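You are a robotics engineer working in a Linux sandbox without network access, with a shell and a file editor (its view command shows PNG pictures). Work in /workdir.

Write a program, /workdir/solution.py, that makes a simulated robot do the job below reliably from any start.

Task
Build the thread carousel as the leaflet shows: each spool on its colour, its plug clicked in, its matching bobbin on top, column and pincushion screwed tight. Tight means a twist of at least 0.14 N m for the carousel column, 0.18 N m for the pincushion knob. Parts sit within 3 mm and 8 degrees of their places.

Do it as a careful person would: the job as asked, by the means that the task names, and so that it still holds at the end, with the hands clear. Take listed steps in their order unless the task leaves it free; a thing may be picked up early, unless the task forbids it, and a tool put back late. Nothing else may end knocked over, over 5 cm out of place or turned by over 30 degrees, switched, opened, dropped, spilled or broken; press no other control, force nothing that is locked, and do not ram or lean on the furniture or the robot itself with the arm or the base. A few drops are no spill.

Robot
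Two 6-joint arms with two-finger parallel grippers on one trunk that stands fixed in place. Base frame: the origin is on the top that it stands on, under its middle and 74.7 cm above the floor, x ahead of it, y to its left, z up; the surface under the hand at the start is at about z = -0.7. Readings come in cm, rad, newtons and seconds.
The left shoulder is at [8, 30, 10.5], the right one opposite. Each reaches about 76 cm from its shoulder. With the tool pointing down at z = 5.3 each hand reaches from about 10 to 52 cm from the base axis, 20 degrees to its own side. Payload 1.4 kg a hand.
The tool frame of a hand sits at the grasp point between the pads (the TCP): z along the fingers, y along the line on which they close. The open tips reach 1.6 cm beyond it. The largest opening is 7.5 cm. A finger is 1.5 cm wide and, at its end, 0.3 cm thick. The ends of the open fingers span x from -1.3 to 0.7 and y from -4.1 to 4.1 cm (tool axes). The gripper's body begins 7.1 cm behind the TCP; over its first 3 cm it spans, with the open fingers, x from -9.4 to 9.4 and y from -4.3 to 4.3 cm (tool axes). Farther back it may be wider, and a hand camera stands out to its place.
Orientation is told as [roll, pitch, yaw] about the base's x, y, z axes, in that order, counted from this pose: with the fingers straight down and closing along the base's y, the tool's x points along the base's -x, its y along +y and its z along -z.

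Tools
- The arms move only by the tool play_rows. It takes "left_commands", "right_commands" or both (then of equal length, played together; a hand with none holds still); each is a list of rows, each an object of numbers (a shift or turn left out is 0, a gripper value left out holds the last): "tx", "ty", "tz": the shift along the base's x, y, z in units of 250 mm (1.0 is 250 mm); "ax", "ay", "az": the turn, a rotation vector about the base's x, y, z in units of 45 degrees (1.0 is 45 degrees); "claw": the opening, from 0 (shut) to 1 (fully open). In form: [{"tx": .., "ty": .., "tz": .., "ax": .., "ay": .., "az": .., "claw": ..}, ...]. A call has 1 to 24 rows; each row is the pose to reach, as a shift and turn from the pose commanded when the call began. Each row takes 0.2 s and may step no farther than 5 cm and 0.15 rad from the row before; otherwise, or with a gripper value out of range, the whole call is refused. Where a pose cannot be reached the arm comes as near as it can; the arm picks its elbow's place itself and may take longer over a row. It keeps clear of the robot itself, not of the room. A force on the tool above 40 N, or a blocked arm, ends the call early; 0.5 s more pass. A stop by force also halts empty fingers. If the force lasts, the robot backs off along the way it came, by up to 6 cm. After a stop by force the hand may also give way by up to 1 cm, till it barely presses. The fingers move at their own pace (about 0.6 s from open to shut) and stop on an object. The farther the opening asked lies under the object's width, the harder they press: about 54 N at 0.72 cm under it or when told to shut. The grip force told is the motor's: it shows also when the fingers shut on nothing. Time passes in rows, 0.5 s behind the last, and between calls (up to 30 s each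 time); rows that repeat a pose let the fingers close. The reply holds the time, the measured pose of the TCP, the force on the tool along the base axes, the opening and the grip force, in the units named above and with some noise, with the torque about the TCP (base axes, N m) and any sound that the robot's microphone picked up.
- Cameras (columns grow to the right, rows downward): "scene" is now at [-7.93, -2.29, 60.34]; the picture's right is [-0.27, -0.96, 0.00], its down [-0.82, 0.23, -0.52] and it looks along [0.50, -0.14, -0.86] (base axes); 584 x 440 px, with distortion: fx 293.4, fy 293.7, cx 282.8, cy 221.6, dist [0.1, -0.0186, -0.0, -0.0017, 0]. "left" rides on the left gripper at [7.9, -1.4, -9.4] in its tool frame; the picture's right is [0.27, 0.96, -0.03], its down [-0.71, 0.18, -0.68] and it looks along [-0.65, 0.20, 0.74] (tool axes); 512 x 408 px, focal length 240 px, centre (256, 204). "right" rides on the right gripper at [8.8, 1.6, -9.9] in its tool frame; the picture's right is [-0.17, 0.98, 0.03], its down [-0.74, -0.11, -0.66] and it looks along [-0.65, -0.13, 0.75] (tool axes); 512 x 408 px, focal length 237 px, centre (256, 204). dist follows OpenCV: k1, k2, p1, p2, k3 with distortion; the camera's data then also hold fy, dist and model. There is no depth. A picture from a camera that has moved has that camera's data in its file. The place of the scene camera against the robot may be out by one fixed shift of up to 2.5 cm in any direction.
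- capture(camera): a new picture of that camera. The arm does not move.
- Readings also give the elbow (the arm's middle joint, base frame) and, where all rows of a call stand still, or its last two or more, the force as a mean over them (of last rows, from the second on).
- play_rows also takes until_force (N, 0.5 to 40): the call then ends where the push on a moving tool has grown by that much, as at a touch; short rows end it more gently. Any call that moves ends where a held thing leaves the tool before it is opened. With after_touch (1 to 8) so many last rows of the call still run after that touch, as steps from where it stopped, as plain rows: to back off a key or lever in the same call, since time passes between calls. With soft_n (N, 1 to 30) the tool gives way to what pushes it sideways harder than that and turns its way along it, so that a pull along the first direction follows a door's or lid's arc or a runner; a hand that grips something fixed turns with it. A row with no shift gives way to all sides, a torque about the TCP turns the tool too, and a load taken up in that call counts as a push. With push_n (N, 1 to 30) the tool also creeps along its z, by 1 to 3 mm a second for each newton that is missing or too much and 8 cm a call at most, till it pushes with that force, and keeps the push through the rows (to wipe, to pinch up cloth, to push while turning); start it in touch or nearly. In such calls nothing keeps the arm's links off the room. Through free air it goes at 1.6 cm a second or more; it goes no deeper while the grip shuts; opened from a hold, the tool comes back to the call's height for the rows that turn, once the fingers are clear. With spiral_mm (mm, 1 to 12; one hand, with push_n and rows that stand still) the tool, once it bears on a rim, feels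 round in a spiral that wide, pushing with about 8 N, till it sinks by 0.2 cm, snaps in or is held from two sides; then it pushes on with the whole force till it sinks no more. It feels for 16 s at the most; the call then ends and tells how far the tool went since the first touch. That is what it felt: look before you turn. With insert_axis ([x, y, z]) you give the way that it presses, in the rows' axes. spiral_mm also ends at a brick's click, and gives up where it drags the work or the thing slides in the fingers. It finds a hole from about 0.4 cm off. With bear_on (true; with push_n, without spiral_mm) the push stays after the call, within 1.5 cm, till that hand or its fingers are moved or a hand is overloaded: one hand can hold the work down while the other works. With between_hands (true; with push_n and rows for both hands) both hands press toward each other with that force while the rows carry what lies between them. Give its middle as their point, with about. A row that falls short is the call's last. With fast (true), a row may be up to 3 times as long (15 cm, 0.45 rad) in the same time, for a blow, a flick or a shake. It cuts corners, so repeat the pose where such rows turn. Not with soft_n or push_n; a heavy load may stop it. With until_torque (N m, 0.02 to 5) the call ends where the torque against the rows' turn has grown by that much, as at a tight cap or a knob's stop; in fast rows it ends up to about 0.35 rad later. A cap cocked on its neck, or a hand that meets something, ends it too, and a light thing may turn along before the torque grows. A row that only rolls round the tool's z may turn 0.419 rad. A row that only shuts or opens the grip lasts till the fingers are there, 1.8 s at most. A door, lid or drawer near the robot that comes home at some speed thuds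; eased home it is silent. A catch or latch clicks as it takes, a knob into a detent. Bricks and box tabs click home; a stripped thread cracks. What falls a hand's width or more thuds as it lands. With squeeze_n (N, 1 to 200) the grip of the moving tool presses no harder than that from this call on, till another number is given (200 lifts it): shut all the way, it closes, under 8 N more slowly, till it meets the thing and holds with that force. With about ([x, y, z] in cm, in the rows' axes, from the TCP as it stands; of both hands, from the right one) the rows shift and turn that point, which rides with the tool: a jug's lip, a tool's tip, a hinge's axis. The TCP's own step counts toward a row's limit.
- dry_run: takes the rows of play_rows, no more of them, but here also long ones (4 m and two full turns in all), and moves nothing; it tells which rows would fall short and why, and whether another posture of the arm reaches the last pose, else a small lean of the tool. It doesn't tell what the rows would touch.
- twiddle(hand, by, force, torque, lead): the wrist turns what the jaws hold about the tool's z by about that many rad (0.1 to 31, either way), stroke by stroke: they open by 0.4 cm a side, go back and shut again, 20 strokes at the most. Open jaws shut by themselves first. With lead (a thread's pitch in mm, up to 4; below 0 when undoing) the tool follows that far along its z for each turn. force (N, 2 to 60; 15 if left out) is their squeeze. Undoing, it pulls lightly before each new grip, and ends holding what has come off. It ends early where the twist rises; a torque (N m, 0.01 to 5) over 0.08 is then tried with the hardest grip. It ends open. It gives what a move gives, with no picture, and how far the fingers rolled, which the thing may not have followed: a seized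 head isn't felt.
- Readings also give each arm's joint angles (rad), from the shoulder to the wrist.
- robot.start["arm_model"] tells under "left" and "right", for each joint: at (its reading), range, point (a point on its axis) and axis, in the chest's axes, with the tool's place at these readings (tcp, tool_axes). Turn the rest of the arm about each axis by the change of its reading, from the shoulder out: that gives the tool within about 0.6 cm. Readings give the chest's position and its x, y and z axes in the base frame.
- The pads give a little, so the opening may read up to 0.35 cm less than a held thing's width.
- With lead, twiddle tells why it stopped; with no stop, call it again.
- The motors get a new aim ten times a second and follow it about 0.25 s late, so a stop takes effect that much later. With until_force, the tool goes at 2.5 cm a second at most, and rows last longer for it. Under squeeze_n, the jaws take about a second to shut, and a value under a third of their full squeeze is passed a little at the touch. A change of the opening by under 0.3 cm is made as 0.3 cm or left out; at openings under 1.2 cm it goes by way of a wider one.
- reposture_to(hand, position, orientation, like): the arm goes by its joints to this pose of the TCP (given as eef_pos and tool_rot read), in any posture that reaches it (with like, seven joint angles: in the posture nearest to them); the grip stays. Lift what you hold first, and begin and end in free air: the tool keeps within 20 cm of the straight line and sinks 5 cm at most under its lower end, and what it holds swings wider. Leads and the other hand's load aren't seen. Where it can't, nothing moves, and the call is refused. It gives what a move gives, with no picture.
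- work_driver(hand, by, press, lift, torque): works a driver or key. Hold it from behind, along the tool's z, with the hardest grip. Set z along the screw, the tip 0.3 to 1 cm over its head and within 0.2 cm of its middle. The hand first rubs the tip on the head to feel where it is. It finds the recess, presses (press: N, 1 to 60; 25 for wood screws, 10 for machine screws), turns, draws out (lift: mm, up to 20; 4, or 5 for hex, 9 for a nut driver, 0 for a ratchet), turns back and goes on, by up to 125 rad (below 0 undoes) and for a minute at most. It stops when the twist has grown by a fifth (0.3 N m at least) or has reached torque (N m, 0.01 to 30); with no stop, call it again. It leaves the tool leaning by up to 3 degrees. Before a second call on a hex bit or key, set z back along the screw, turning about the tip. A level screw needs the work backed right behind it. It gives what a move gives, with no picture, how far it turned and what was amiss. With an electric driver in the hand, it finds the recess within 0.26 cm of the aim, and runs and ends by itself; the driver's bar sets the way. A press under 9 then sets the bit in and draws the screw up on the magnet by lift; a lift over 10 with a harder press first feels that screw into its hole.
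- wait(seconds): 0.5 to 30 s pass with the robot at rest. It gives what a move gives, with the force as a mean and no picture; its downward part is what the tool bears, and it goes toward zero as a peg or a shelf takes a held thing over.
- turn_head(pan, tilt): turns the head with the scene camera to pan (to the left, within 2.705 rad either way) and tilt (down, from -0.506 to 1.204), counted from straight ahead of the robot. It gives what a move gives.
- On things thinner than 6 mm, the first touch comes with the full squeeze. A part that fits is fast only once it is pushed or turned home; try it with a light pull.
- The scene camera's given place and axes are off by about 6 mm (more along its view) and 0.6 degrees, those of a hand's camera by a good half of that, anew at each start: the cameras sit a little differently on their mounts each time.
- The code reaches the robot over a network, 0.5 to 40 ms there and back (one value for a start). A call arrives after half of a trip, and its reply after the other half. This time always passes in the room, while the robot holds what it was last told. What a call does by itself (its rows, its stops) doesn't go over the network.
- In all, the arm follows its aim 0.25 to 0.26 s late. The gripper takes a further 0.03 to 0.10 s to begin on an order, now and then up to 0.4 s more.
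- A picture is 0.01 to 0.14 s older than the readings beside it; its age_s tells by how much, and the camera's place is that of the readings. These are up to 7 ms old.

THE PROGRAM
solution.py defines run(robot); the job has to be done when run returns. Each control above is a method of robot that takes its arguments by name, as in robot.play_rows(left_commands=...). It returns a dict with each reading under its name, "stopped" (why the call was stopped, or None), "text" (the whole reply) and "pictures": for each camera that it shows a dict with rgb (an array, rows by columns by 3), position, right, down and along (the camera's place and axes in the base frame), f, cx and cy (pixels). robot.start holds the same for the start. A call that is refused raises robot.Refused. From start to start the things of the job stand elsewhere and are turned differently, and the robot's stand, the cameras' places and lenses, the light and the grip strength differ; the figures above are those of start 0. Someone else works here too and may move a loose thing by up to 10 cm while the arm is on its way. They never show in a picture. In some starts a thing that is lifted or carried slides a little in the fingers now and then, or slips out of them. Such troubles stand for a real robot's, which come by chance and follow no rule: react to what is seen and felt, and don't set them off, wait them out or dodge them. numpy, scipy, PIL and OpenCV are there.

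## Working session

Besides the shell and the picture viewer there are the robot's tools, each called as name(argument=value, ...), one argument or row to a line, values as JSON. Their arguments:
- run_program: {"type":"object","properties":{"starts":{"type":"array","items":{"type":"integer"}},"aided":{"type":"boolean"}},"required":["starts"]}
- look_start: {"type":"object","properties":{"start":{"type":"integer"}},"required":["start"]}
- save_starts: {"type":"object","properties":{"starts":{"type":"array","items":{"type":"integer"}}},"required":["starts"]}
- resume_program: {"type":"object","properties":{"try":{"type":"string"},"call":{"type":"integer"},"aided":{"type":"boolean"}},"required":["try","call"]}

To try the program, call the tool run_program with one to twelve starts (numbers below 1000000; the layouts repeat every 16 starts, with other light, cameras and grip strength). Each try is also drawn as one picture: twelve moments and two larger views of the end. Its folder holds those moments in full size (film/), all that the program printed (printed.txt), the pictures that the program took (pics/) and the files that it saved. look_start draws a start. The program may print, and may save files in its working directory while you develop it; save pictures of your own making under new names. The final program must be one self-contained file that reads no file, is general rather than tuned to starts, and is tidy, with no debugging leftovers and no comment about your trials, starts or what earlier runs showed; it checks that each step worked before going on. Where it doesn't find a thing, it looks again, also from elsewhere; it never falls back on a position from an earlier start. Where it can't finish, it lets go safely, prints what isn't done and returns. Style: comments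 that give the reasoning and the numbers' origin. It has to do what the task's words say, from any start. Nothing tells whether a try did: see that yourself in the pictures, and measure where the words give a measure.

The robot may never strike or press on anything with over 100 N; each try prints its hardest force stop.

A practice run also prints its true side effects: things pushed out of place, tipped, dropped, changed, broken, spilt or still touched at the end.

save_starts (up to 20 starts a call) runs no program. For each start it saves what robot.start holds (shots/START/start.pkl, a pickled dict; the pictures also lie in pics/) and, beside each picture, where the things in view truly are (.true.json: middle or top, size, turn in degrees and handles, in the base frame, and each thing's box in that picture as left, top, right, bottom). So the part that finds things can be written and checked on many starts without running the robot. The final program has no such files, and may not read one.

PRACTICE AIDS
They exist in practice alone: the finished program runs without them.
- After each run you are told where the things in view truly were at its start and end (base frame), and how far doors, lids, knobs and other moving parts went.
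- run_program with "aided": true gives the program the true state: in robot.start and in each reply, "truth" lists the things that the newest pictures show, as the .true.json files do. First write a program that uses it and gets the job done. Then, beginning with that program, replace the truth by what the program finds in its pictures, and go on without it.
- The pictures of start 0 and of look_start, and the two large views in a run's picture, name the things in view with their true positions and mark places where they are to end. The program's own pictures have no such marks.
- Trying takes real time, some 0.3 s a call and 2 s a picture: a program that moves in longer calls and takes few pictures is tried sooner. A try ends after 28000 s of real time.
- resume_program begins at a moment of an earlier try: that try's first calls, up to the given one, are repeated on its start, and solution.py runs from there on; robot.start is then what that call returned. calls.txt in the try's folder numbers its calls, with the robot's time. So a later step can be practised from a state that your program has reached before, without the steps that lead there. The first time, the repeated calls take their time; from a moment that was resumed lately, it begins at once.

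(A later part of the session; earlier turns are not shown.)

```bash
cd /workdir && ls -la . src dev runs 2>/dev/null | cut -c1-150 && wc -l src/*.py && cat src/00_head.py src/10_shapes.py
```

```text
.:
total 116
drwxr-xr-x 10 agent agent  4096 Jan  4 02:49 .
drwxr-xr-x 22 root  root   4096 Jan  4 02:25 ..
drwxr-xr-x  2 agent agent  4096 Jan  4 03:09 __pycache__
drwxr-xr-x  2 agent agent  4096 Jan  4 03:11 dev
drwxr-xr-x  2 agent agent  4096 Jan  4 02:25 pics
drwxr-xr-x 17 agent agent  4096 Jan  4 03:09 runs
drwxr-xr-x 28 agent agent  4096 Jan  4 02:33 shots
-rw-r--r--  1 agent agent 77627 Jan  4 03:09 solution.py
drwxr-xr-x  2 agent agent  4096 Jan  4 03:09 src
drwxr-xr-x  3 agent agent  4096 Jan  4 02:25 start0
drwxr-xr-x  2 agent agent  4096 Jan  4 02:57 tmp

dev:
total 136
drwxr-xr-x  2 agent agent 4096 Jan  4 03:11 .
drwxr-xr-x 10 agent agent 4096 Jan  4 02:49 ..
-rw-r--r--  1 agent agent 1379 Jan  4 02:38 an1.py
-rw-r--r--  1 agent agent 3094 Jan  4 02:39 arm0.py
-rw-r--r--  1 agent agent 1500 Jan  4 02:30 base0.py
-rwxr-xr-x  1 agent agent  187 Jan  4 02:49 build.sh
-rw-r--r--  1 agent agent 2335 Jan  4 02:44 fitfinger.py
-rw-r--r--  1 agent agent 1041 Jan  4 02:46 fitleaf.py
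-rw-r--r--  1 agent agent 4605 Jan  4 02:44 fitparts.py
-rw-r--r--  1 agent agent 3545 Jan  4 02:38 grid0.py
-rw-r--r--  1 agent agent 2362 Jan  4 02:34 kin0.py
-rw-r--r--  1 agent agent 4143 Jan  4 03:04 lib.py
-rwxr-xr-x  1 agent agent 1017 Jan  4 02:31 mont.py
-rw-r--r--  1 agent agent 3167 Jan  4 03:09 rec.py
-rw-r--r--  1 agent agent  386 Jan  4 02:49 t1.py
-rw-r--r--  1 agent agent 1466 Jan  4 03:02 t10.py
-rw-r--r--  1 agent agent  826 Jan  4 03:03 t11.py
-rw-r--r--  1 agent agent 1322 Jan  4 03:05 t12.py
-rw-r--r--  1 agent agent  676 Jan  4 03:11 t13.py
-rw-r--r--  1 agent agent 1159 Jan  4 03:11 t14.py
-rw-r--r--  1 agent agent  245 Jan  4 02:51 t2.py
-rw-r--r--  1 agent agent 1682 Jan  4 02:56 t3.py
-rw-r--r--  1 agent agent 1391 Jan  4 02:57 t4.py
-rw-r--r--  1 agent agent  519 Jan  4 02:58 t5.py
-rw-r--r--  1 agent agent  797 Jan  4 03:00 t6.py
-rw-r--r--  1 agent agent 1698 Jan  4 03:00 t7.py
-rw-r--r--  1 agent agent 1500 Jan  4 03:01 t8.py
-rw-r--r--  1 agent agent  525 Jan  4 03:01 t9.py
-rw-r--r--  1 agent agent  708 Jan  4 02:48 t_yaw.py
-rw-r--r--  1 agent agent 2207 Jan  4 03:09 x_1.py
-rw-r--r--  1 agent agent 1095 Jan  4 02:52 x_model.py
-rw-r--r--  1 agent agent  489 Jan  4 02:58 x_survey.py

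runs:
total 68
drwxr-xr-x 17 agent agent 4096 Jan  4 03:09 .
drwxr-xr-x 10 agent agent 4096 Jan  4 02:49 ..
drwxr-xr-x  3 agent agent 4096 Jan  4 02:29 002_start1
drwxr-xr-x  4 agent agent 4096 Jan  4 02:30 003_start10
drwxr-xr-x  4 agent agent 4096 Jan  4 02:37 005_start10
drwxr-xr-x  4 agent agent 4096 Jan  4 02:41 006_start10
drwxr-xr-x  4 agent agent 4096 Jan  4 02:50 007_start107
drwxr-xr-x  4 agent agent 4096 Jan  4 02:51 007_start96
drwxr-xr-x  4 agent agent 4096 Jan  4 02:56 008_start103
drwxr-xr-x  4 agent agent 4096 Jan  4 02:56 008_start112
drwxr-xr-x  4 agent agent 4096 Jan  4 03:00 009_start128
drwxr-xr-x  4 agent agent 4096 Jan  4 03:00 009_start130
drwxr-xr-x  4 agent agent 4096 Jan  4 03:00 009_start131
drwxr-xr-x  4 agent agent 4096 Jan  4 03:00 009_start136
drwxr-xr-x  4 agent agent 4096 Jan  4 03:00 009_start139
drwxr-xr-x  4 agent agent 4096 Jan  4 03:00 009_start141
drwxr-xr-x  4 agent agent 4096 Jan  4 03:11 010_start10

src:
total 92
drwxr-xr-x  2 agent agent  4096 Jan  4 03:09 .
drwxr-xr-x 10 agent agent  4096 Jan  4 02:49 ..
-rw-r--r--  1 agent agent  3242 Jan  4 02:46 00_head.py
-rw-r--r--  1 agent agent  7795 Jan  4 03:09 10_shapes.py
-rw-r--r--  1 agent agent 13863 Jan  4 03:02 20_view.py
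-rw-r--r--  1 agent agent  7368 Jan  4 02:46 30_kin.py
-rw-r--r--  1 agent agent 16556 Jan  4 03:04 40_arm.py
-rw-r--r--  1 agent agent  7004 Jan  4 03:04 50_rig.py
-rw-r--r--  1 agent agent 11148 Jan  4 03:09 60_bench.py
-rw-r--r--  1 agent agent  3519 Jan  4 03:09 70_plan.py
-rw-r--r--  1 agent agent  1758 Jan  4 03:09 80_hand.py
  110 src/00_head.py
  163 src/10_shapes.py
  259 src/20_view.py
  121 src/30_kin.py
  328 src/40_arm.py
  126 src/50_rig.py
  188 src/60_bench.py
   70 src/70_plan.py
   41 src/80_hand.py
 1406 total
"""Builds the thread carousel: column, spools, plugs, bobbins, thimble, dish, pincushion knob."""
import itertools

import cv2
import numpy as np
from scipy.optimize import least_squares
from scipy.spatial import ConvexHull
from scipy.spatial.transform import Rotation

EX, EY, EZ = np.eye(3)
DOWN = np.diag([-1.0, 1.0, -1.0])  # the tool's axes with the fingers straight down
DEG = np.pi / 180


# ---------------------------------------------------------------- geometry

def turn(vector):
    return cv2.Rodrigues(np.asarray(vector, float))[0]


def turn_of(matrix):
    return Rotation.from_matrix(matrix).as_rotvec()


def norm(v):
    return np.linalg.norm(v, axis=-1)


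def unit(v):
    v = np.asarray(v, float)
    return v / np.maximum(norm(v), 1e-12)[..., None]


def wrap(angle):
    return (angle + np.pi) % (2 * np.pi) - np.pi


def heading(angle):
    return np.stack([np.cos(angle), np.sin(angle), 0 * angle], -1)


def swing(a, b):
    """The smallest rotation that takes direction a to direction b."""
    axis = np.cross(a, b)
    angle = np.arctan2(norm(axis), a @ b)
    return turn(unit(axis if norm(axis) > 1e-9 else np.cross(a, [0.6, 0.64, 0.48])) * angle)


class Pose:
    """A place p and axes R (as columns); a @ b chains poses, a(points) maps points."""

    def __init__(self, p=(0, 0, 0), R=np.eye(3)):
        self.p, self.R = np.array(p, float), np.array(R, float)

    def __matmul__(self, other):
        return Pose(self(other.p), self.R @ other.R)

    def __call__(self, points):
        return np.asarray(points) @ self.R.T + self.p

    @property
    def inv(self):
        return Pose(-self.p @ self.R, self.R.T)

    @property
    def axis(self):
        return self.R[:, 2]

    def shifted(self, shift):
        return Pose(self.p + shift, self.R)

    def turned(self, vector, about):
        R = turn(vector)
        return Pose(about + R @ (self.p - about), R @ self.R)

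    def toward(self, other, share):
        return Pose(self.p + share * (other.p - self.p), turn(share * turn_of(other.R @ self.R.T)) @ self.R)

    def angle_to(self, other):
        return np.arccos(np.clip((np.sum(self.R * other.R) - 1) / 2, -1, 1))


def lattice(reach, step, a=EX, b=EY):
    """Shifts in the plane of a and b, within reach of zero."""
    ticks = np.arange(-int(reach / step), int(reach / step) + 1) * step
    u, v = (m.reshape(-1, 1) for m in np.meshgrid(ticks, ticks))
    shifts = u * a + v * b
    return shifts[norm(shifts) <= reach + 1e-9]


def chain(corners, step):
    """Points along a line of corners, and the line's direction at each."""
    points, tangents = [], []
    corners = np.asarray(corners, float)
    for a, b in zip(corners, corners[1:]):
        n = max(1, round(norm(b - a) / step))
        points.append(a + np.outer((np.arange(n) + 0.5) / n, b - a))
        tangents.append(np.tile(unit(b - a), (n, 1)))
    return np.vstack(points), np.vstack(tangents)


def ring(centre, radius, step):
    angles = np.linspace(0, 2 * np.pi, max(8, round(2 * np.pi * radius / step)), endpoint=False)
    return centre + radius * heading(angles), heading(angles + np.pi / 2)


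def joined(outlines):
    points, tangents = zip(*outlines)
    return np.vstack(points), np.vstack(tangents)


class Solid:
    """A box, or with two half sizes a cylinder along z, for clearance checks."""

    def __init__(self, pose, *half):
        self.pose, self.half = pose, np.array(half, float)

    @classmethod
    def rod(cls, a, b, radius):
        return cls(Pose((a + b) / 2, swing(EZ, unit(b - a))), radius, norm(b - a) / 2 + 0.8 * radius)

    def distance(self, points):
        local = (points - self.pose.p) @ self.pose.R
        if len(self.half) == 2:
            local = np.stack([np.hypot(local[..., 0], local[..., 1]), local[..., 2]], -1)
        over = np.abs(local) - self.half
        return norm(np.maximum(over, 0)) + np.minimum(over.max(-1), 0)

    def corners(self):
        if len(self.half) == 2:
            return self.pose(np.vstack([ring(end * self.half[1] * EZ, self.half[0], 0.4)[0] for end in (1, -1)]))
        return self.pose(np.array(list(itertools.product((1, -1), repeat=3))) * self.half)


# ---------------------------------------------------------------- the things' shapes
# All sizes are in cm, measured in hand-camera pictures against the mat's grid.

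class Wire:
    """A shape whose outline is a fixed set of lines."""

    def __init__(self, outlines, least_seen=0.5):
        self.lines = joined(outlines)
        self.least_seen = least_seen  # scores are taken over at least this share of the outline

    def outline(self, eye, grain):
        return self.lines


class Lathe:
    """A turned part: (radius, height) corners from its foot up, and the circles that show as edges.

    Its frame has z along the axis, upward as it is fitted, and its origin half way up.
    """
    least_seen = 0.6

    def __init__(self, profile, circles, hollow=None):
        self.height = profile[-1][1]
        self.profile = np.array(profile, float) - [0, self.height / 2]
        self.circles = np.array(circles, float) - [0, self.height / 2]
        self.hollow = hollow  # a circle that is seen through the open top
        self.radius = self.profile[:, 0].max()
        self.levels = self.profile[:, 1] + 1e-6 * np.arange(len(profile))

    def at(self, height):
        """The point of the axis at a height over the foot."""
        return (height - self.height / 2) * EZ

    def radius_at(self, z):
        return np.interp(z, self.levels, self.profile[:, 0], left=0, right=0)

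    def solids(self, pose):
        """One cylinder for each stretch between the profile's shoulders."""
        change = np.diff(self.profile, axis=0)
        cuts = 1 + np.nonzero((change[:, 1] == 0) & (np.abs(change[:, 0]) > 0.3))[0]
        return [Solid(pose @ Pose(EZ * (part[0, 1] + part[-1, 1]) / 2), part[:, 0].max(), np.ptp(part[:, 1]) / 2)
                for part in np.split(self.profile, cuts)]

    def outline(self, eye, grain):
        step = max(2 * grain, (self.height + 2 * self.radius) / 70)
        lines = [ring(z * EZ, r, step) for r, z in self.circles]
        bearing, away = np.arctan2(eye[1], eye[0]), max(norm(eye[:2]), 1e-6)
        for (r0, z0), (r1, z1) in zip(self.profile, self.profile[1:]):
            if z1 > z0 and r0 > 0:  # a cone's contour: the two lines along which its face is edge-on to the eye
                cosine = (r0 + (r1 - r0) * (eye[2] - z0) / (z1 - z0)) / away
                for side in (1, -1) if abs(cosine) < 1 else ():
                    out = heading(bearing + side * np.arccos(cosine))
                    lines.append(chain([r0 * out + z0 * EZ, r1 * out + z1 * EZ], step))
        points, tangents = joined(lines)
        way = points[:, None] + unit(eye - points)[:, None] * np.geomspace(0.06, self.height + self.radius, 22)[:, None]
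        seen = (norm(way[..., :2]) > self.radius_at(way[..., 2]) - 0.02).all(1)
        lines = [(points[seen], tangents[seen])]
        if self.hollow and eye[2] > 0.6 * away:
            lines.append(ring(self.at(self.hollow[1]), self.hollow[0], step / 2))
        return joined(lines)


class Bar:
    """A rectangular block with its length along z."""
    least_seen = 0.5

    def __init__(self, *size):
        self.half = np.array(size) / 2
        self.height, self.radius = size[2], max(size[:2]) / 2

    def radius_at(self, z):
        return self.half[:2].min() + 0 * z

    def solids(self, pose):
        return [Solid(pose, *self.half)]

    def outline(self, eye, grain):
        lines = []
        for along, a, b in ((0, 1, 2), (1, 2, 0), (2, 0, 1)):
            for sa, sb in itertools.product((1, -1), repeat=2):
                if sa * eye[a] > self.half[a] or sb * eye[b] > self.half[b]:
                    middle = sa * np.eye(3)[a] + sb * np.eye(3)[b]
                    lines.append(chain([(middle + end * np.eye(3)[along]) * self.half for end in (1, -1)], 0.4))
        return joined(lines)


SPOOL = Lathe([(1.65, 0), (1.65, 0.33), (1.53, 0.33), (1.53, 4.17), (1.65, 4.17), (1.65, 4.5)],
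              [(1.65, 0), (1.53, 0.33), (1.65, 4.17), (1.65, 4.5), (1.43, 4.5), (0.62, 4.5), (0.43, 4.5)])
BOBBIN = Lathe([(0, 0), (0, 0.09), (0.95, 0.09), (0.95, 1.08), (0, 1.08), (0, 1.17)],  # its flanges are clear
               [(0.95, 0.09), (0.95, 1.08), (0.4, 1.08)])
PLUG = Lathe([(0.16, 0), (0.34, 0.3), (0.34, 1.46), (0.85, 1.46), (0.85, 2.42), (0.24, 2.42), (0.24, 3.5), (0.1, 3.7)],
             [(0.16, 0), (0.85, 1.46), (0.85, 2.42), (0.1, 3.7)])
THIMBLE = Lathe([(0.99, 0), (0.72, 2.0)], [(0.99, 0), (0.72, 2.0)])
DISH = Lathe([(2.89, 0), (2.89, 1.4)], [(2.89, 0), (2.89, 1.4), (2.62, 1.4)], hollow=(0.45, 0.4))
COLUMN = Lathe([(1.6, 0), (1.6, 0.47), (0.91, 2.4), (1.25, 4.2), (1.25, 7.58), (1.49, 8.36), (1.49, 8.8), (0.36, 8.8),
                (0.36, 10.25)], [(1.6, 0), (1.49, 8.8), (0.36, 10.25)])
KNOB = Lathe([(1.19, 0), (1.19, 1.71), (2.09, 1.71), (2.09, 2.81), (2.13, 3.1), (2.06, 3.61), (1.85, 4.09), (1.5, 4.48),
              (1.05, 4.77), (0.3, 4.95)], [(1.19, 0), (2.09, 1.71), (2.09, 2.81)])
BLOCK = Bar(2.0, 4.5, 18.0)

# The base, with its origin on the mat: five posts on painted discs, the thimble's peg on its x axis.
BASE_RADIUS, DECK, PIN_TOP, PEG_TOP, STUD_TOP = 8.4, 2.0, 4.4, 3.6, 3.15
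POSTS = 5.6 * heading(np.arange(5) * 72 * DEG) + DECK * EZ


class Deck(Wire):
    height, radius = PIN_TOP, BASE_RADIUS

    def solids(self, pose):
        posts = [(POSTS[0], 0.57, PEG_TOP), (DECK * EZ, 0.4, STUD_TOP)] + [(post, 0.34, PIN_TOP) for post in POSTS[1:]]
        return [Solid(pose @ Pose(DECK / 2 * EZ), BASE_RADIUS, DECK / 2)] + [
            Solid(pose @ Pose(post + (top - DECK) / 2 * EZ), radius, (top - DECK) / 2) for post, radius, top in posts]


BASE = Deck([ring(POSTS[0], 1.39, 0.2), ring(1.7 * EZ, BASE_RADIUS, 0.6)] + [ring(p, 2.18, 0.2) for p in POSTS[1:]], 0.25)



class Assembly:
    """Upright round shapes, each with its pose, that hide parts of one another."""
    least_seen = 0.15

    def __init__(self, parts):
        self.parts = parts

    def outline(self, eye, grain):
        lines = []
        for shape, pose in self.parts:
            points, tangents = shape.outline(pose.inv(eye), grain)
            points, seen = pose(points), np.ones(len(points), bool)
            way = eye - points + 1e-9
            for solid in (s for other, place in self.parts if place is not pose for s in other.solids(place)):
                # Of the stretch of the sight line at the cylinder's height, the point nearest its axis.
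                start = solid.pose.p - points
                ends = np.sort(np.clip([(start[:, 2] + k * (solid.half[1] - 0.1)) / way[:, 2] for k in (1, -1)], 0.01, 1), 0)
                share = np.clip((start * way)[:, :2].sum(1) / norm(way[:, :2]) ** 2, *ends)
                seen &= (ends[0] == ends[1]) | (norm((share[:, None] * way - start)[:, :2]) > solid.half[0])
            lines.append((points[seen], tangents[seen] @ pose.R.T))
        return joined(lines)
```

```bash
cd /workdir && cat src/20_view.py src/30_kin.py
```

```text
# ---------------------------------------------------------------- pictures

FAR = 999.0


def sample(image, uv, mode=cv2.INTER_LINEAR):
    """An image's values at pixel places of any shape; zero outside it."""
    flat = uv.reshape(-1, uv.shape[-2] if uv.ndim > 1 else 1, 2).astype(np.float32)
    return cv2.remap(image, flat, None, mode).reshape(uv.shape[:-1] + image.shape[2:])


class View:
    """One picture with the camera's pose, and the fitting of known outlines to its edges."""

    def __init__(self, picture):
        self.picture, self.rgb = picture, np.asarray(picture['rgb'])
        self.f = picture['f']
        self.centre = np.array([picture['cx'], picture['cy']]) - 0.5  # counted from the first pixel's middle
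        self.pose = Pose(picture['position'], Rotation.from_matrix(
            np.array([picture['right'], picture['down'], picture['along']]).T).as_matrix())
        if 'dist' in picture:
            lens = np.array([[self.f, 0, self.centre[0]], [0, picture['fy'], self.centre[1]], [0, 0, 1]])
            plain = lens.copy()
            plain[1, 1] = self.f
            self.rgb = cv2.undistort(self.rgb, lens, np.asarray(picture['dist'], float), None, plain)
        self.image = cv2.GaussianBlur(self.rgb.astype(np.float32), (0, 0), 0.7)
        self.sight = self.frame()  # how far each pixel sees before something is in the way
        self.anchored, self.open_mat, self.colour = False, None, None
        # Edges as doubled-angle vectors: an outline scores where edges run along it, and clutter cancels.
        # Their length saturates at about 2 % contrast a pixel, so that a part in shadow counts in full.
        gy, gx = np.gradient(self.image, axis=(0, 1))
        field = np.dstack([(gx * gx - gy * gy).mean(2), 2 * (gx * gy).mean(2)])
        faint = 0.8 + 0.016 * cv2.blur(self.image.mean(2), (5, 5))
        self.edges = field / (norm(field) + faint ** 2)[..., None]
        self.blurred = {0: self.edges}

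    def frame(self):
        return np.pad(np.full(np.subtract(self.rgb.shape[:2], 6), FAR, np.float32), 3)

    def project(self, points):
        local = (np.asarray(points) - self.pose.p) @ self.pose.R
        return self.centre + self.f * local[..., :2] / np.maximum(local[..., 2:], 0.05)

    def rays(self, uv):
        """Directions through pixels, in the camera's own axes."""
        return np.concatenate([(uv - self.centre) / self.f, np.ones(uv.shape[:-1] + (1,))], -1)

    def on_plane(self, uv, height):
        d = self.rays(uv) @ self.pose.R.T
        return self.pose.p + d * (height - self.pose.p[2]) / np.minimum(d[..., 2:], -1e-3)

    def grain(self, point):
        """The size of a pixel at a point, in cm."""
        return max((point - self.pose.p) @ self.pose.axis, 1.0) / self.f

    def shows(self, points):
        depth = (points - self.pose.p) @ self.pose.axis
        return (depth > 1) & (depth < sample(self.sight, self.project(points), cv2.INTER_NEAREST))

    def patch(self, points, grow=2):
        """The pixels that the hull of some points covers."""
        mask = np.zeros(self.sight.shape, np.uint8)
        depth = (points - self.pose.p) @ self.pose.axis - 1
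        front = depth > 0
        if front.any():
            share = (depth[front, None] / (depth[front, None] - depth[~front]))[..., None]
            cuts = points[front, None] * (1 - share) + points[~front] * share  # where the hull passes the lens
            uv = self.project(np.vstack([points[front], cuts.reshape(-1, 3)]))
            hull = cv2.convexHull(np.round(uv).astype(np.int32))
            cv2.fillConvexPoly(mask, hull, 1)
            cv2.polylines(mask, [hull], True, 1, 2 * grow + 1)
        return mask > 0

    def screen(self, points, depth=None, grow=1):
        """Notes that a body with these corners hides what is behind its middle."""
        mask = self.patch(points, grow)
        self.sight[mask] = np.minimum(self.sight[mask], depth or (points.mean(0) - self.pose.p) @ self.pose.axis + 0.5)

    def trace(self, shape, pose):
        """A shape's outline: its points in space and in the picture, and the picture's normals to it."""
        points, tangents = shape.outline(pose.inv(self.pose.p), self.grain(pose.p))
        points, tangents = pose(points), tangents @ pose.R.T
        uv = self.project(points)
        along = unit(self.project(points + 0.01 * tangents) - uv)
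        return points, uv, along[:, ::-1] * [1, -1]

    def share(self, shape, pose):
        """How much of a shape's outline is in sight."""
        if unit(pose.p - self.pose.p) @ self.pose.axis < 0.2:
            return 0
        points = self.trace(shape, pose)[0]
        return self.shows(points).mean() if len(points) else 0

    def scores(self, shape, pose, shifts=np.zeros((1, 3)), blur=0):
        """How well the outline lies on edges at each shift of the pose: near 0 by chance, 1 at best."""
        points, _, n = self.trace(shape, pose)
        if len(points) < 8:
            return np.zeros(len(shifts))
        if len(shifts) > 1:
            every = len(points) // 120 + 1
            points, n = points[::every], n[::every]
        if blur not in self.blurred:
            self.blurred[blur] = cv2.GaussianBlur(self.edges, (0, 0), blur)
        points = points + shifts[:, None]
        found, seen = sample(self.blurred[blur], self.project(points)), self.shows(points)
        agree = found[..., 0] * (n[:, 0] ** 2 - n[:, 1] ** 2) + found[..., 1] * 2 * n[:, 0] * n[:, 1]
        return (agree * seen).sum(1) / np.maximum(seen.sum(1), shape.least_seen * len(points))

    def search(self, shape, poses, shifts, blur=0):
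        """Each pose at its best shift with its score, the best first."""
        results = []
        for pose in poses:
            scores = self.scores(shape, pose, shifts, blur)
            results.append((scores.max(), pose.shifted(shifts[scores.argmax()])))
        return sorted(results, key=lambda result: -result[0])

    def colours(self, grey):
        """Each pixel's colour against the grey ones, as a complex number: its angle is the hue, its size the saturation."""
        colour = np.log(self.image + 6) @ np.exp(2j * np.pi / 3 * np.arange(3)).astype(np.complex64)
        return colour - complex(np.median(colour.real[grey]), np.median(colour.imag[grey]))

    def nearest_edges(self, uv, normals, reach):
        """How far along each normal the most likely edge lies (pixels), and how much it counts."""
        t = np.arange(-reach - 1, reach + 1.1, 0.5)
        profile = sample(self.image, uv[:, None] + t[:, None] * normals[:, None])
        slope = np.sqrt(((profile[:, 2:] - profile[:, :-2]) ** 2).mean(2))
        before, here, after, t = slope[:, :-2], slope[:, 1:-1], slope[:, 2:], t[2:-2]
        faint = 1.2 + 0.025 * profile.mean((1, 2))[:, None]
        worth = (here >= before) * (here > after) * here ** 2 / (here ** 2 + faint ** 2)
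        pick = np.arange(len(uv)), (worth * here ** 0.3 * np.exp(-0.5 * (t / (0.7 * reach)) ** 2)).argmax(1)
        bend = np.minimum(before[pick] - 2 * here[pick] + after[pick], -1e-6)
        offset = t[pick[1]] + np.clip(0.25 * (before[pick] - after[pick]) / bend, -0.25, 0.25)
        return offset, worth[pick]


def fit(views, shape, pose, spread, prior=None, axes=np.eye(3), reaches=(3, 2, 1.5, 1.5)):
    """Moves a pose until the shape's outline lies on the edges of the views.

    spread says how far the pose may be from the prior: three shifts (cm) and three turns (rad), in the given axes.
    """
    prior = prior or pose
    stiff = np.diag(1 / np.square(np.maximum(spread, 1e-4)))
    for reach in reaches:
        H = stiff.copy()
        g = stiff @ np.r_[(prior.p - pose.p) @ axes, turn_of(prior.R @ pose.R.T) @ axes]
        for view in views:
            points, uv, normals = view.trace(shape, pose)
            if len(points) < 8:
                continue
            offset, worth = view.nearest_edges(uv, normals, reach)
            # Cauchy weights; neighbouring points share their errors, so each counts as good to a pixel only.
            weight = view.shows(points) * worth / (1 + (offset / (0.35 * reach)) ** 2)
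            local = (points - view.pose.p) @ view.pose.R
            depth = np.maximum(local[:, 2:], 0.05)
            pull = np.c_[normals, -(normals * local[:, :2] / depth).sum(1)] * view.f / depth @ view.pose.R.T
            J = np.c_[pull @ axes, np.cross(points - pose.p, pull) @ axes]
            H += J.T @ (J * weight[:, None])
            g += J.T @ (weight * offset)
        step = np.linalg.solve(H, g)
        pose = Pose(pose.p + axes @ step[:3], turn(axes @ step[3:]) @ pose.R)
    return pose


# The mat is ruled in 5 cm squares. Its lines give a hand camera's true pose to about 0.2 mm and 0.1 degrees,
# which the arm's readings cannot. So the world frame is the mat's: axes along the lines, z = 0 on its face.
CELL = 5.0


def strokes_of(rgb):
    """The faint straight dark lines of a picture, as pairs of pixel places."""
    grey = np.log(rgb.astype(np.float32).mean(2) + 5)
    fine = cv2.GaussianBlur(grey, (0, 0), 1.3)
    box = np.ones((9, 9), np.uint8)
    calm = (cv2.dilate(fine, box) - cv2.erode(fine, box) < 0.22) & (fine > np.percentile(fine, 70) - 0.75)
    gy, gx = np.gradient(fine - cv2.GaussianBlur(grey, (0, 0), 4))
    (gxy, gxx), gyy = np.gradient(gx), np.gradient(gy, axis=0)
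    across = 0.5 * np.arctan2(2 * gxy, gxx - gyy)
    bend = (gxx + gyy) / 2 + np.hypot((gxx - gyy) / 2, gxy)
    nx, ny = np.cos(across), np.sin(across)
    off = -(gx * nx + gy * ny) / np.maximum(bend, 1e-9)
    valley = calm & (np.abs(off) < 0.75) & (bend > max(3 * np.median(np.abs(gxx[calm])), 4e-4))
    pieces = []
    for angle in np.arange(8) * np.pi / 8:  # one direction at a time, so that crossing lines stay apart
        mask = valley & (np.abs(ny * np.cos(angle) - nx * np.sin(angle)) < 0.42)
        _, labels, stats, _ = cv2.connectedComponentsWithStats(mask.astype(np.uint8))
        ys, xs = np.nonzero(mask)
        label = labels[ys, xs]
        pieces += [(ys[label == k], xs[label == k]) for k in 1 + np.nonzero(stats[1:, cv2.CC_STAT_AREA] >= 14)[0]]
    used, strokes = np.zeros(grey.shape, bool), []
    for y, x in sorted(pieces, key=lambda piece: -len(piece[0])):
        if used[y, x].mean() > 0.2:
            continue
        uv = np.c_[x + off[y, x] * nx[y, x], y + off[y, x] * ny[y, x]]
        variance, directions = np.linalg.eigh(np.cov(uv.T))
        if variance[0] < 0.35 and variance[1] > 12:
            used[y, x] = True
            strokes.append(uv.mean(0) + np.outer([-1, 1], directions[:, 1]) * np.sqrt(variance[1]))
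    return np.array(strokes).reshape(-1, 2, 2)


def pose_on_grid(view, strokes, shift, tilt):
    """The camera's pose from strokes of the mat's lines; None if they don't tell.

    view.pose is taken to be right to about the given shift (cm) and tilt (rad); of all squares the nearest is taken.
    """
    if len(strokes) < 8:
        return None
    rays, length = view.rays(strokes), norm(strokes[:, 0] - strokes[:, 1])
    # First the turn alone: the plane through the camera and a line holds the mat's x or y direction.
    planes, R = unit(np.cross(rays[:, 0], rays[:, 1])), view.pose.R
    for slack in np.geomspace(2.5 * tilt, 0.005, 8):
        normal = planes @ R.T
        along = (np.abs(normal[:, 1]) < np.abs(normal[:, 0])).astype(int)
        miss, J = normal[np.arange(len(along)), along], np.cross(normal, np.eye(3)[along])
        sigma = np.hypot(slack, 0.3 / length)
        weight = length / 10 / (sigma + miss ** 2 / sigma) ** 2
        R = turn(np.linalg.solve(J.T @ (J * weight[:, None]) + np.eye(3) / tilt ** 2,
                                 turn_of(view.pose.R @ R.T) / tilt ** 2 - J.T @ (miss * weight))) @ R
    middle = rays.mean(1) @ R.T
    keep = (np.abs(miss) < 2.5 * sigma) & (middle[:, 2] < -0.2)
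    rays, length, middle, across = rays[keep], length[keep], middle[keep], 1 - along[keep]
    if min(np.sum(across == 0), np.sum(across == 1)) < 2:
        return None
    # Then the height at which the lines are 5 cm apart, and their phase.
    slant = -middle[np.arange(len(across)), across] / middle[:, 2]
    heights = view.pose.p[2] + np.arange(-2.5 * shift, 2.5 * shift, 0.03)
    waves = np.exp(2j * np.pi / CELL * np.outer(heights, slant)) * length
    phases = np.array([waves[:, across == k].sum(1) for k in (0, 1)])
    best = np.abs(phases).sum(0).argmax()
    near = view.pose.p[:2]
    p = np.r_[near + wrap(-np.angle(phases[:, best]) - 2 * np.pi * near / CELL) * CELL / 2 / np.pi, heights[best]]
    line = np.round((p[across] + slant * p[2]) / CELL) * CELL

    def misses(x):  # in units of a quarter pixel, which is what a stroke of 20 pixels is good for
        eye = p + x[:3]
        plane = (np.eye(3)[across] * eye[2] + np.outer(line - eye[across], EZ)) @ turn(x[3:]) @ R
        scale = 4 * view.f / norm(plane[:, :2]) * np.sqrt(length / 20)
        return np.einsum('ijk,ik->ij', rays, plane) * scale[:, None]

    def costs(x):
        miss = misses(x).ravel()
        return np.r_[1.2 * np.sign(miss) * np.sqrt(np.log1p((miss / 1.2) ** 2)),
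                     (p + x[:3] - view.pose.p) / shift, turn_of(turn(x[3:]) @ R @ view.pose.R.T) / tilt]

    x = least_squares(costs, np.zeros(6), max_nfev=15).x
    good = np.abs(misses(x)).max(1) < 2.8
    if good.sum() < max(7, 0.45 * len(good)) or norm(costs(x)[-6:]) > 5:
        return None
    return Pose(p + x[:3], turn(x[3:]) @ R)


def ruling_of(view):
    """The direction of the mat's lines in view.pose's frame, as a complex number at four times the angle."""
    strokes = strokes_of(view.rgb)
    ends = view.on_plane(strokes, 0)
    near = norm(ends[:, 0] - view.pose.p) < 2.2 * view.pose.p[2]
    along = unit(ends[near, 1] - ends[near, 0]) @ [1, 1j, 0]
    return np.sum(along ** 4 * norm(strokes[near, 1] - strokes[near, 0]))

# ---------------------------------------------------------------- the robot's geometry

class Chain:
    """An arm's kinematics in the base frame, for many postures at once.

    A posture is (bearing, shoulder, elbow, wrist, side tilt, roll): the joint readings, but counted from the
    geometric zero and in one sense for both arms. Shoulder, elbow and wrist add up to the hand's pitch.
    """

    def __init__(self, model, chest):
        real = [0, 1, 3, 4, 5, 6]  # the model's third joint is a dummy
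        points, axes = np.array(model['point'])[real] + chest, np.array(model['axis'])[real]
        tool = Pose(np.array(model['tcp']) + chest, Rotation.from_matrix(np.array(model['tool_axes']).T).as_matrix())
        hub = points[5] + tool.axis * ((points[4] - points[5]) @ tool.axis)  # where the last two axes meet
        self.foot = points[0] * [1, 1, 0]
        self.hand = (tool.p - hub) @ tool.R
        out = unit((hub - self.foot) * [1, 1, 0])
        flat = [complex((p - self.foot) @ out, p[2]) for p in (*points[1:4], hub)]
        self.shoulder, self.lengths = flat[0], np.abs(np.diff(flat))
        across = np.cross(EZ, out)
        sense = np.sign((axes * [EZ, across, across, across, out, tool.axis]).sum(1))
        ends = (np.array(model['range'])[real] - np.array(model['at'])[real, None]) * sense[:, None]
        self.low, self.high = self.posture(tool.p, tool.R) + np.sort(ends).T
        self.low[2] = 0.3  # an elbow straighter than this hardly steers the reach
        self.low[4], self.high[4] = -1.3, 1.3  # beyond this, wrist and roll are nearly the same axis

    def posture(self, p, R):
        upper, fore, wrist = self.lengths
        hub, z = p - R @ self.hand - self.foot, R[..., 2]
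        bearing = np.arctan2(hub[..., 1], hub[..., 0])
        out = heading(bearing)
        pitch = np.arctan2(-(z * out).sum(-1), -z[..., 2])
        side = np.arcsin(np.clip((z * heading(bearing + np.pi / 2)).sum(-1), -1, 1))
        hinge = out * np.cos(pitch)[..., None] - EZ * np.sin(pitch)[..., None]
        roll = np.arctan2((R[..., 1] * hinge).sum(-1), -(R[..., 0] * hinge).sum(-1))
        span = norm(hub[..., :2]) + 1j * hub[..., 2] + 1j * wrist * np.exp(-1j * pitch) - self.shoulder
        elbow = np.arccos(np.clip((np.abs(span) ** 2 - upper ** 2 - fore ** 2) / (2 * upper * fore), -1, 1))
        shoulder = -np.angle(span) - np.angle(upper + fore * np.exp(1j * elbow))
        return np.stack([bearing, shoulder, elbow, pitch - shoulder - elbow, side, roll], -1)

    def margin(self, posture):
        """How far the nearest joint is from its end (rad); below zero the posture can't be taken."""
        return np.minimum(posture - self.low, self.high - posture).min(-1)

    def joints(self, posture):
        """The places of shoulder, elbow, wrist and hub."""
        links = self.lengths * np.exp(-1j * np.cumsum(posture[..., 1:4], -1)) * [1, 1, -1j]
        flat = self.shoulder + np.cumsum(np.concatenate([0 * links[..., :1], links], -1), -1)
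        return self.foot + flat.real[..., None] * heading(posture[..., :1]) + flat.imag[..., None] * EZ

    def hinge(self, posture):
        """The axis of the side tilt."""
        pitch = posture[..., 1:4].sum(-1)[..., None]
        return heading(posture[..., 0]) * np.cos(pitch) - EZ * np.sin(pitch)

    def tool(self, posture):
        angles = np.stack([posture[..., 0], posture[..., 1:4].sum(-1), posture[..., 4]], -1)
        R = Rotation.from_euler('ZYX', angles).as_matrix() @ DOWN @ Rotation.from_rotvec(posture[..., 5:] * EZ).as_matrix()
        return self.joints(posture)[..., 3, :] + R @ self.hand, R

    def jacobian(self, posture, point):
        """For each joint, the shift of a point on the hand and the hand's turn, per rad."""
        across = heading(posture[0] + np.pi / 2)
        axes = np.array([EZ, across, across, across, self.hinge(posture), self.tool(posture)[1][:, 2]])
        pivots = np.vstack([self.foot, self.joints(posture)[[0, 1, 2, 3, 3]]])
        return np.c_[np.cross(axes, point - pivots), axes]


WIDEST, TIP = 7.5, 1.6  # the largest opening; how far the tips reach beyond the TCP
# A finger in tool axes, y counted outward from its pad: the outline that its own camera sees, and three cross-sections.
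FINGER_OUTLINE = np.array([(-4.67, 0.19, -3), (-0.75, 0, 1.57), (0.5, 0, 1.6), (0.57, 0.26, 1.62), (0.57, 0.91, -1.85),
                           (0.68, 2.5, -4.1)])
FINGER = np.array([[(-0.75, 0, TIP), (0.52, 0, TIP), (0.57, 0.28, TIP), (-0.75, 0.28, TIP)],
                   [(-3.7, 0.14, -1.85), (0.52, 0, -1.85), (0.57, 0.91, -1.85), (-3.7, 0.9, -1.85)],
                   [(-8.6, 0.35, -7.1), (1.0, 0, -7.1), (1.0, 4.3, -6.5), (-8.6, 3.4, -7.1)]])
RAIL = np.array(list(itertools.product((-9.4, 1.4), (-5.0, 5.0), (-7.0, -10.1))))  # the gripper's body


def pair(points, gap):
    """Points of one finger, on both fingers at an opening."""
    return [(points + EY * gap / 2) * [1, side, 1] for side in (1, -1)]


class HandShape:
    """The gripper at one opening: convex pieces, and balls (x, y, z, radius) over its surface and its camera."""

    def __init__(self, gap, camera):
        fingers = pair(FINGER, gap)
        pieces = [finger[k:k + 2].reshape(-1, 3) for finger in fingers for k in (0, 1)] + [RAIL]
        self.faces = [np.unique(ConvexHull(piece).equations.round(5), axis=0) for piece in pieces]
        lines = [(RAIL[[0, 2, 6, 4, 0]], 1.4), (RAIL[[1, 3, 7, 5, 1]], 2.5)]
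        lines += [([(-8, y, -7), (0, y, -7)], 1.6) for y in (-3.3, -1.6, 0, 1.6, 3.3)]
        for finger in fingers:
            lines += [(finger[:, k], 1.1) for k in range(4)]
            lines += [(share * finger[:, 2] + (1 - share) * finger[:, 3], 1.6) for share in (0.33, 0.67)]
        points = np.vstack([RAIL] + [f.reshape(-1, 3) for f in fingers] + [chain(*line)[0] for line in lines])
        lens = camera.p - 1.2 * camera.axis
        balls = [(*lens, 2.4), (-8.3, 0, -11, 2.5)] + [(-4.4, 0, z, 3.3) for z in (-11, -14, -17)]
        balls += [(*p, 1.1) for p in chain([lens, (-2, 0, -12.5)], 1.5)[0]]
        self.balls = np.vstack([np.c_[points, np.zeros(len(points))], balls])
        self.camera, self.depths = camera, None

    def distance(self, points):
        pieces = [(points @ faces[:, :3].T + faces[:, 3]).max(-1) for faces in self.faces]
        return np.min(pieces + [norm(points - ball[:3]) - ball[3] for ball in self.balls if ball[3] > 0], 0)

    def sight(self, view):
        """For each pixel of the hand's own camera, the depth at which it meets the gripper."""
        if self.depths is None:
            height, width = view.sight.shape
            rays = (view.rays(np.mgrid[0.5:width:2, 0.5:height:2].T) @ self.camera.R.T).astype(np.float32)
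            depths = np.full(rays.shape[:2], FAR, np.float32)
            for faces in self.faces:
                rate = rays @ faces[:, :3].T.astype(np.float32) + 1e-9
                meets = -(faces[:, :3] @ self.camera.p + faces[:, 3]).astype(np.float32) / rate
                enters, leaves = np.where(rate < 0, meets, 0).max(2), np.where(rate > 0, meets, FAR).min(2)
                depths = np.minimum(depths, np.where(enters < leaves, enters + 0.15, FAR))
            self.depths = cv2.erode(depths, np.ones((3, 3), np.uint8))
        return cv2.resize(self.depths, view.sight.shape[::-1], interpolation=cv2.INTER_NEAREST)
```

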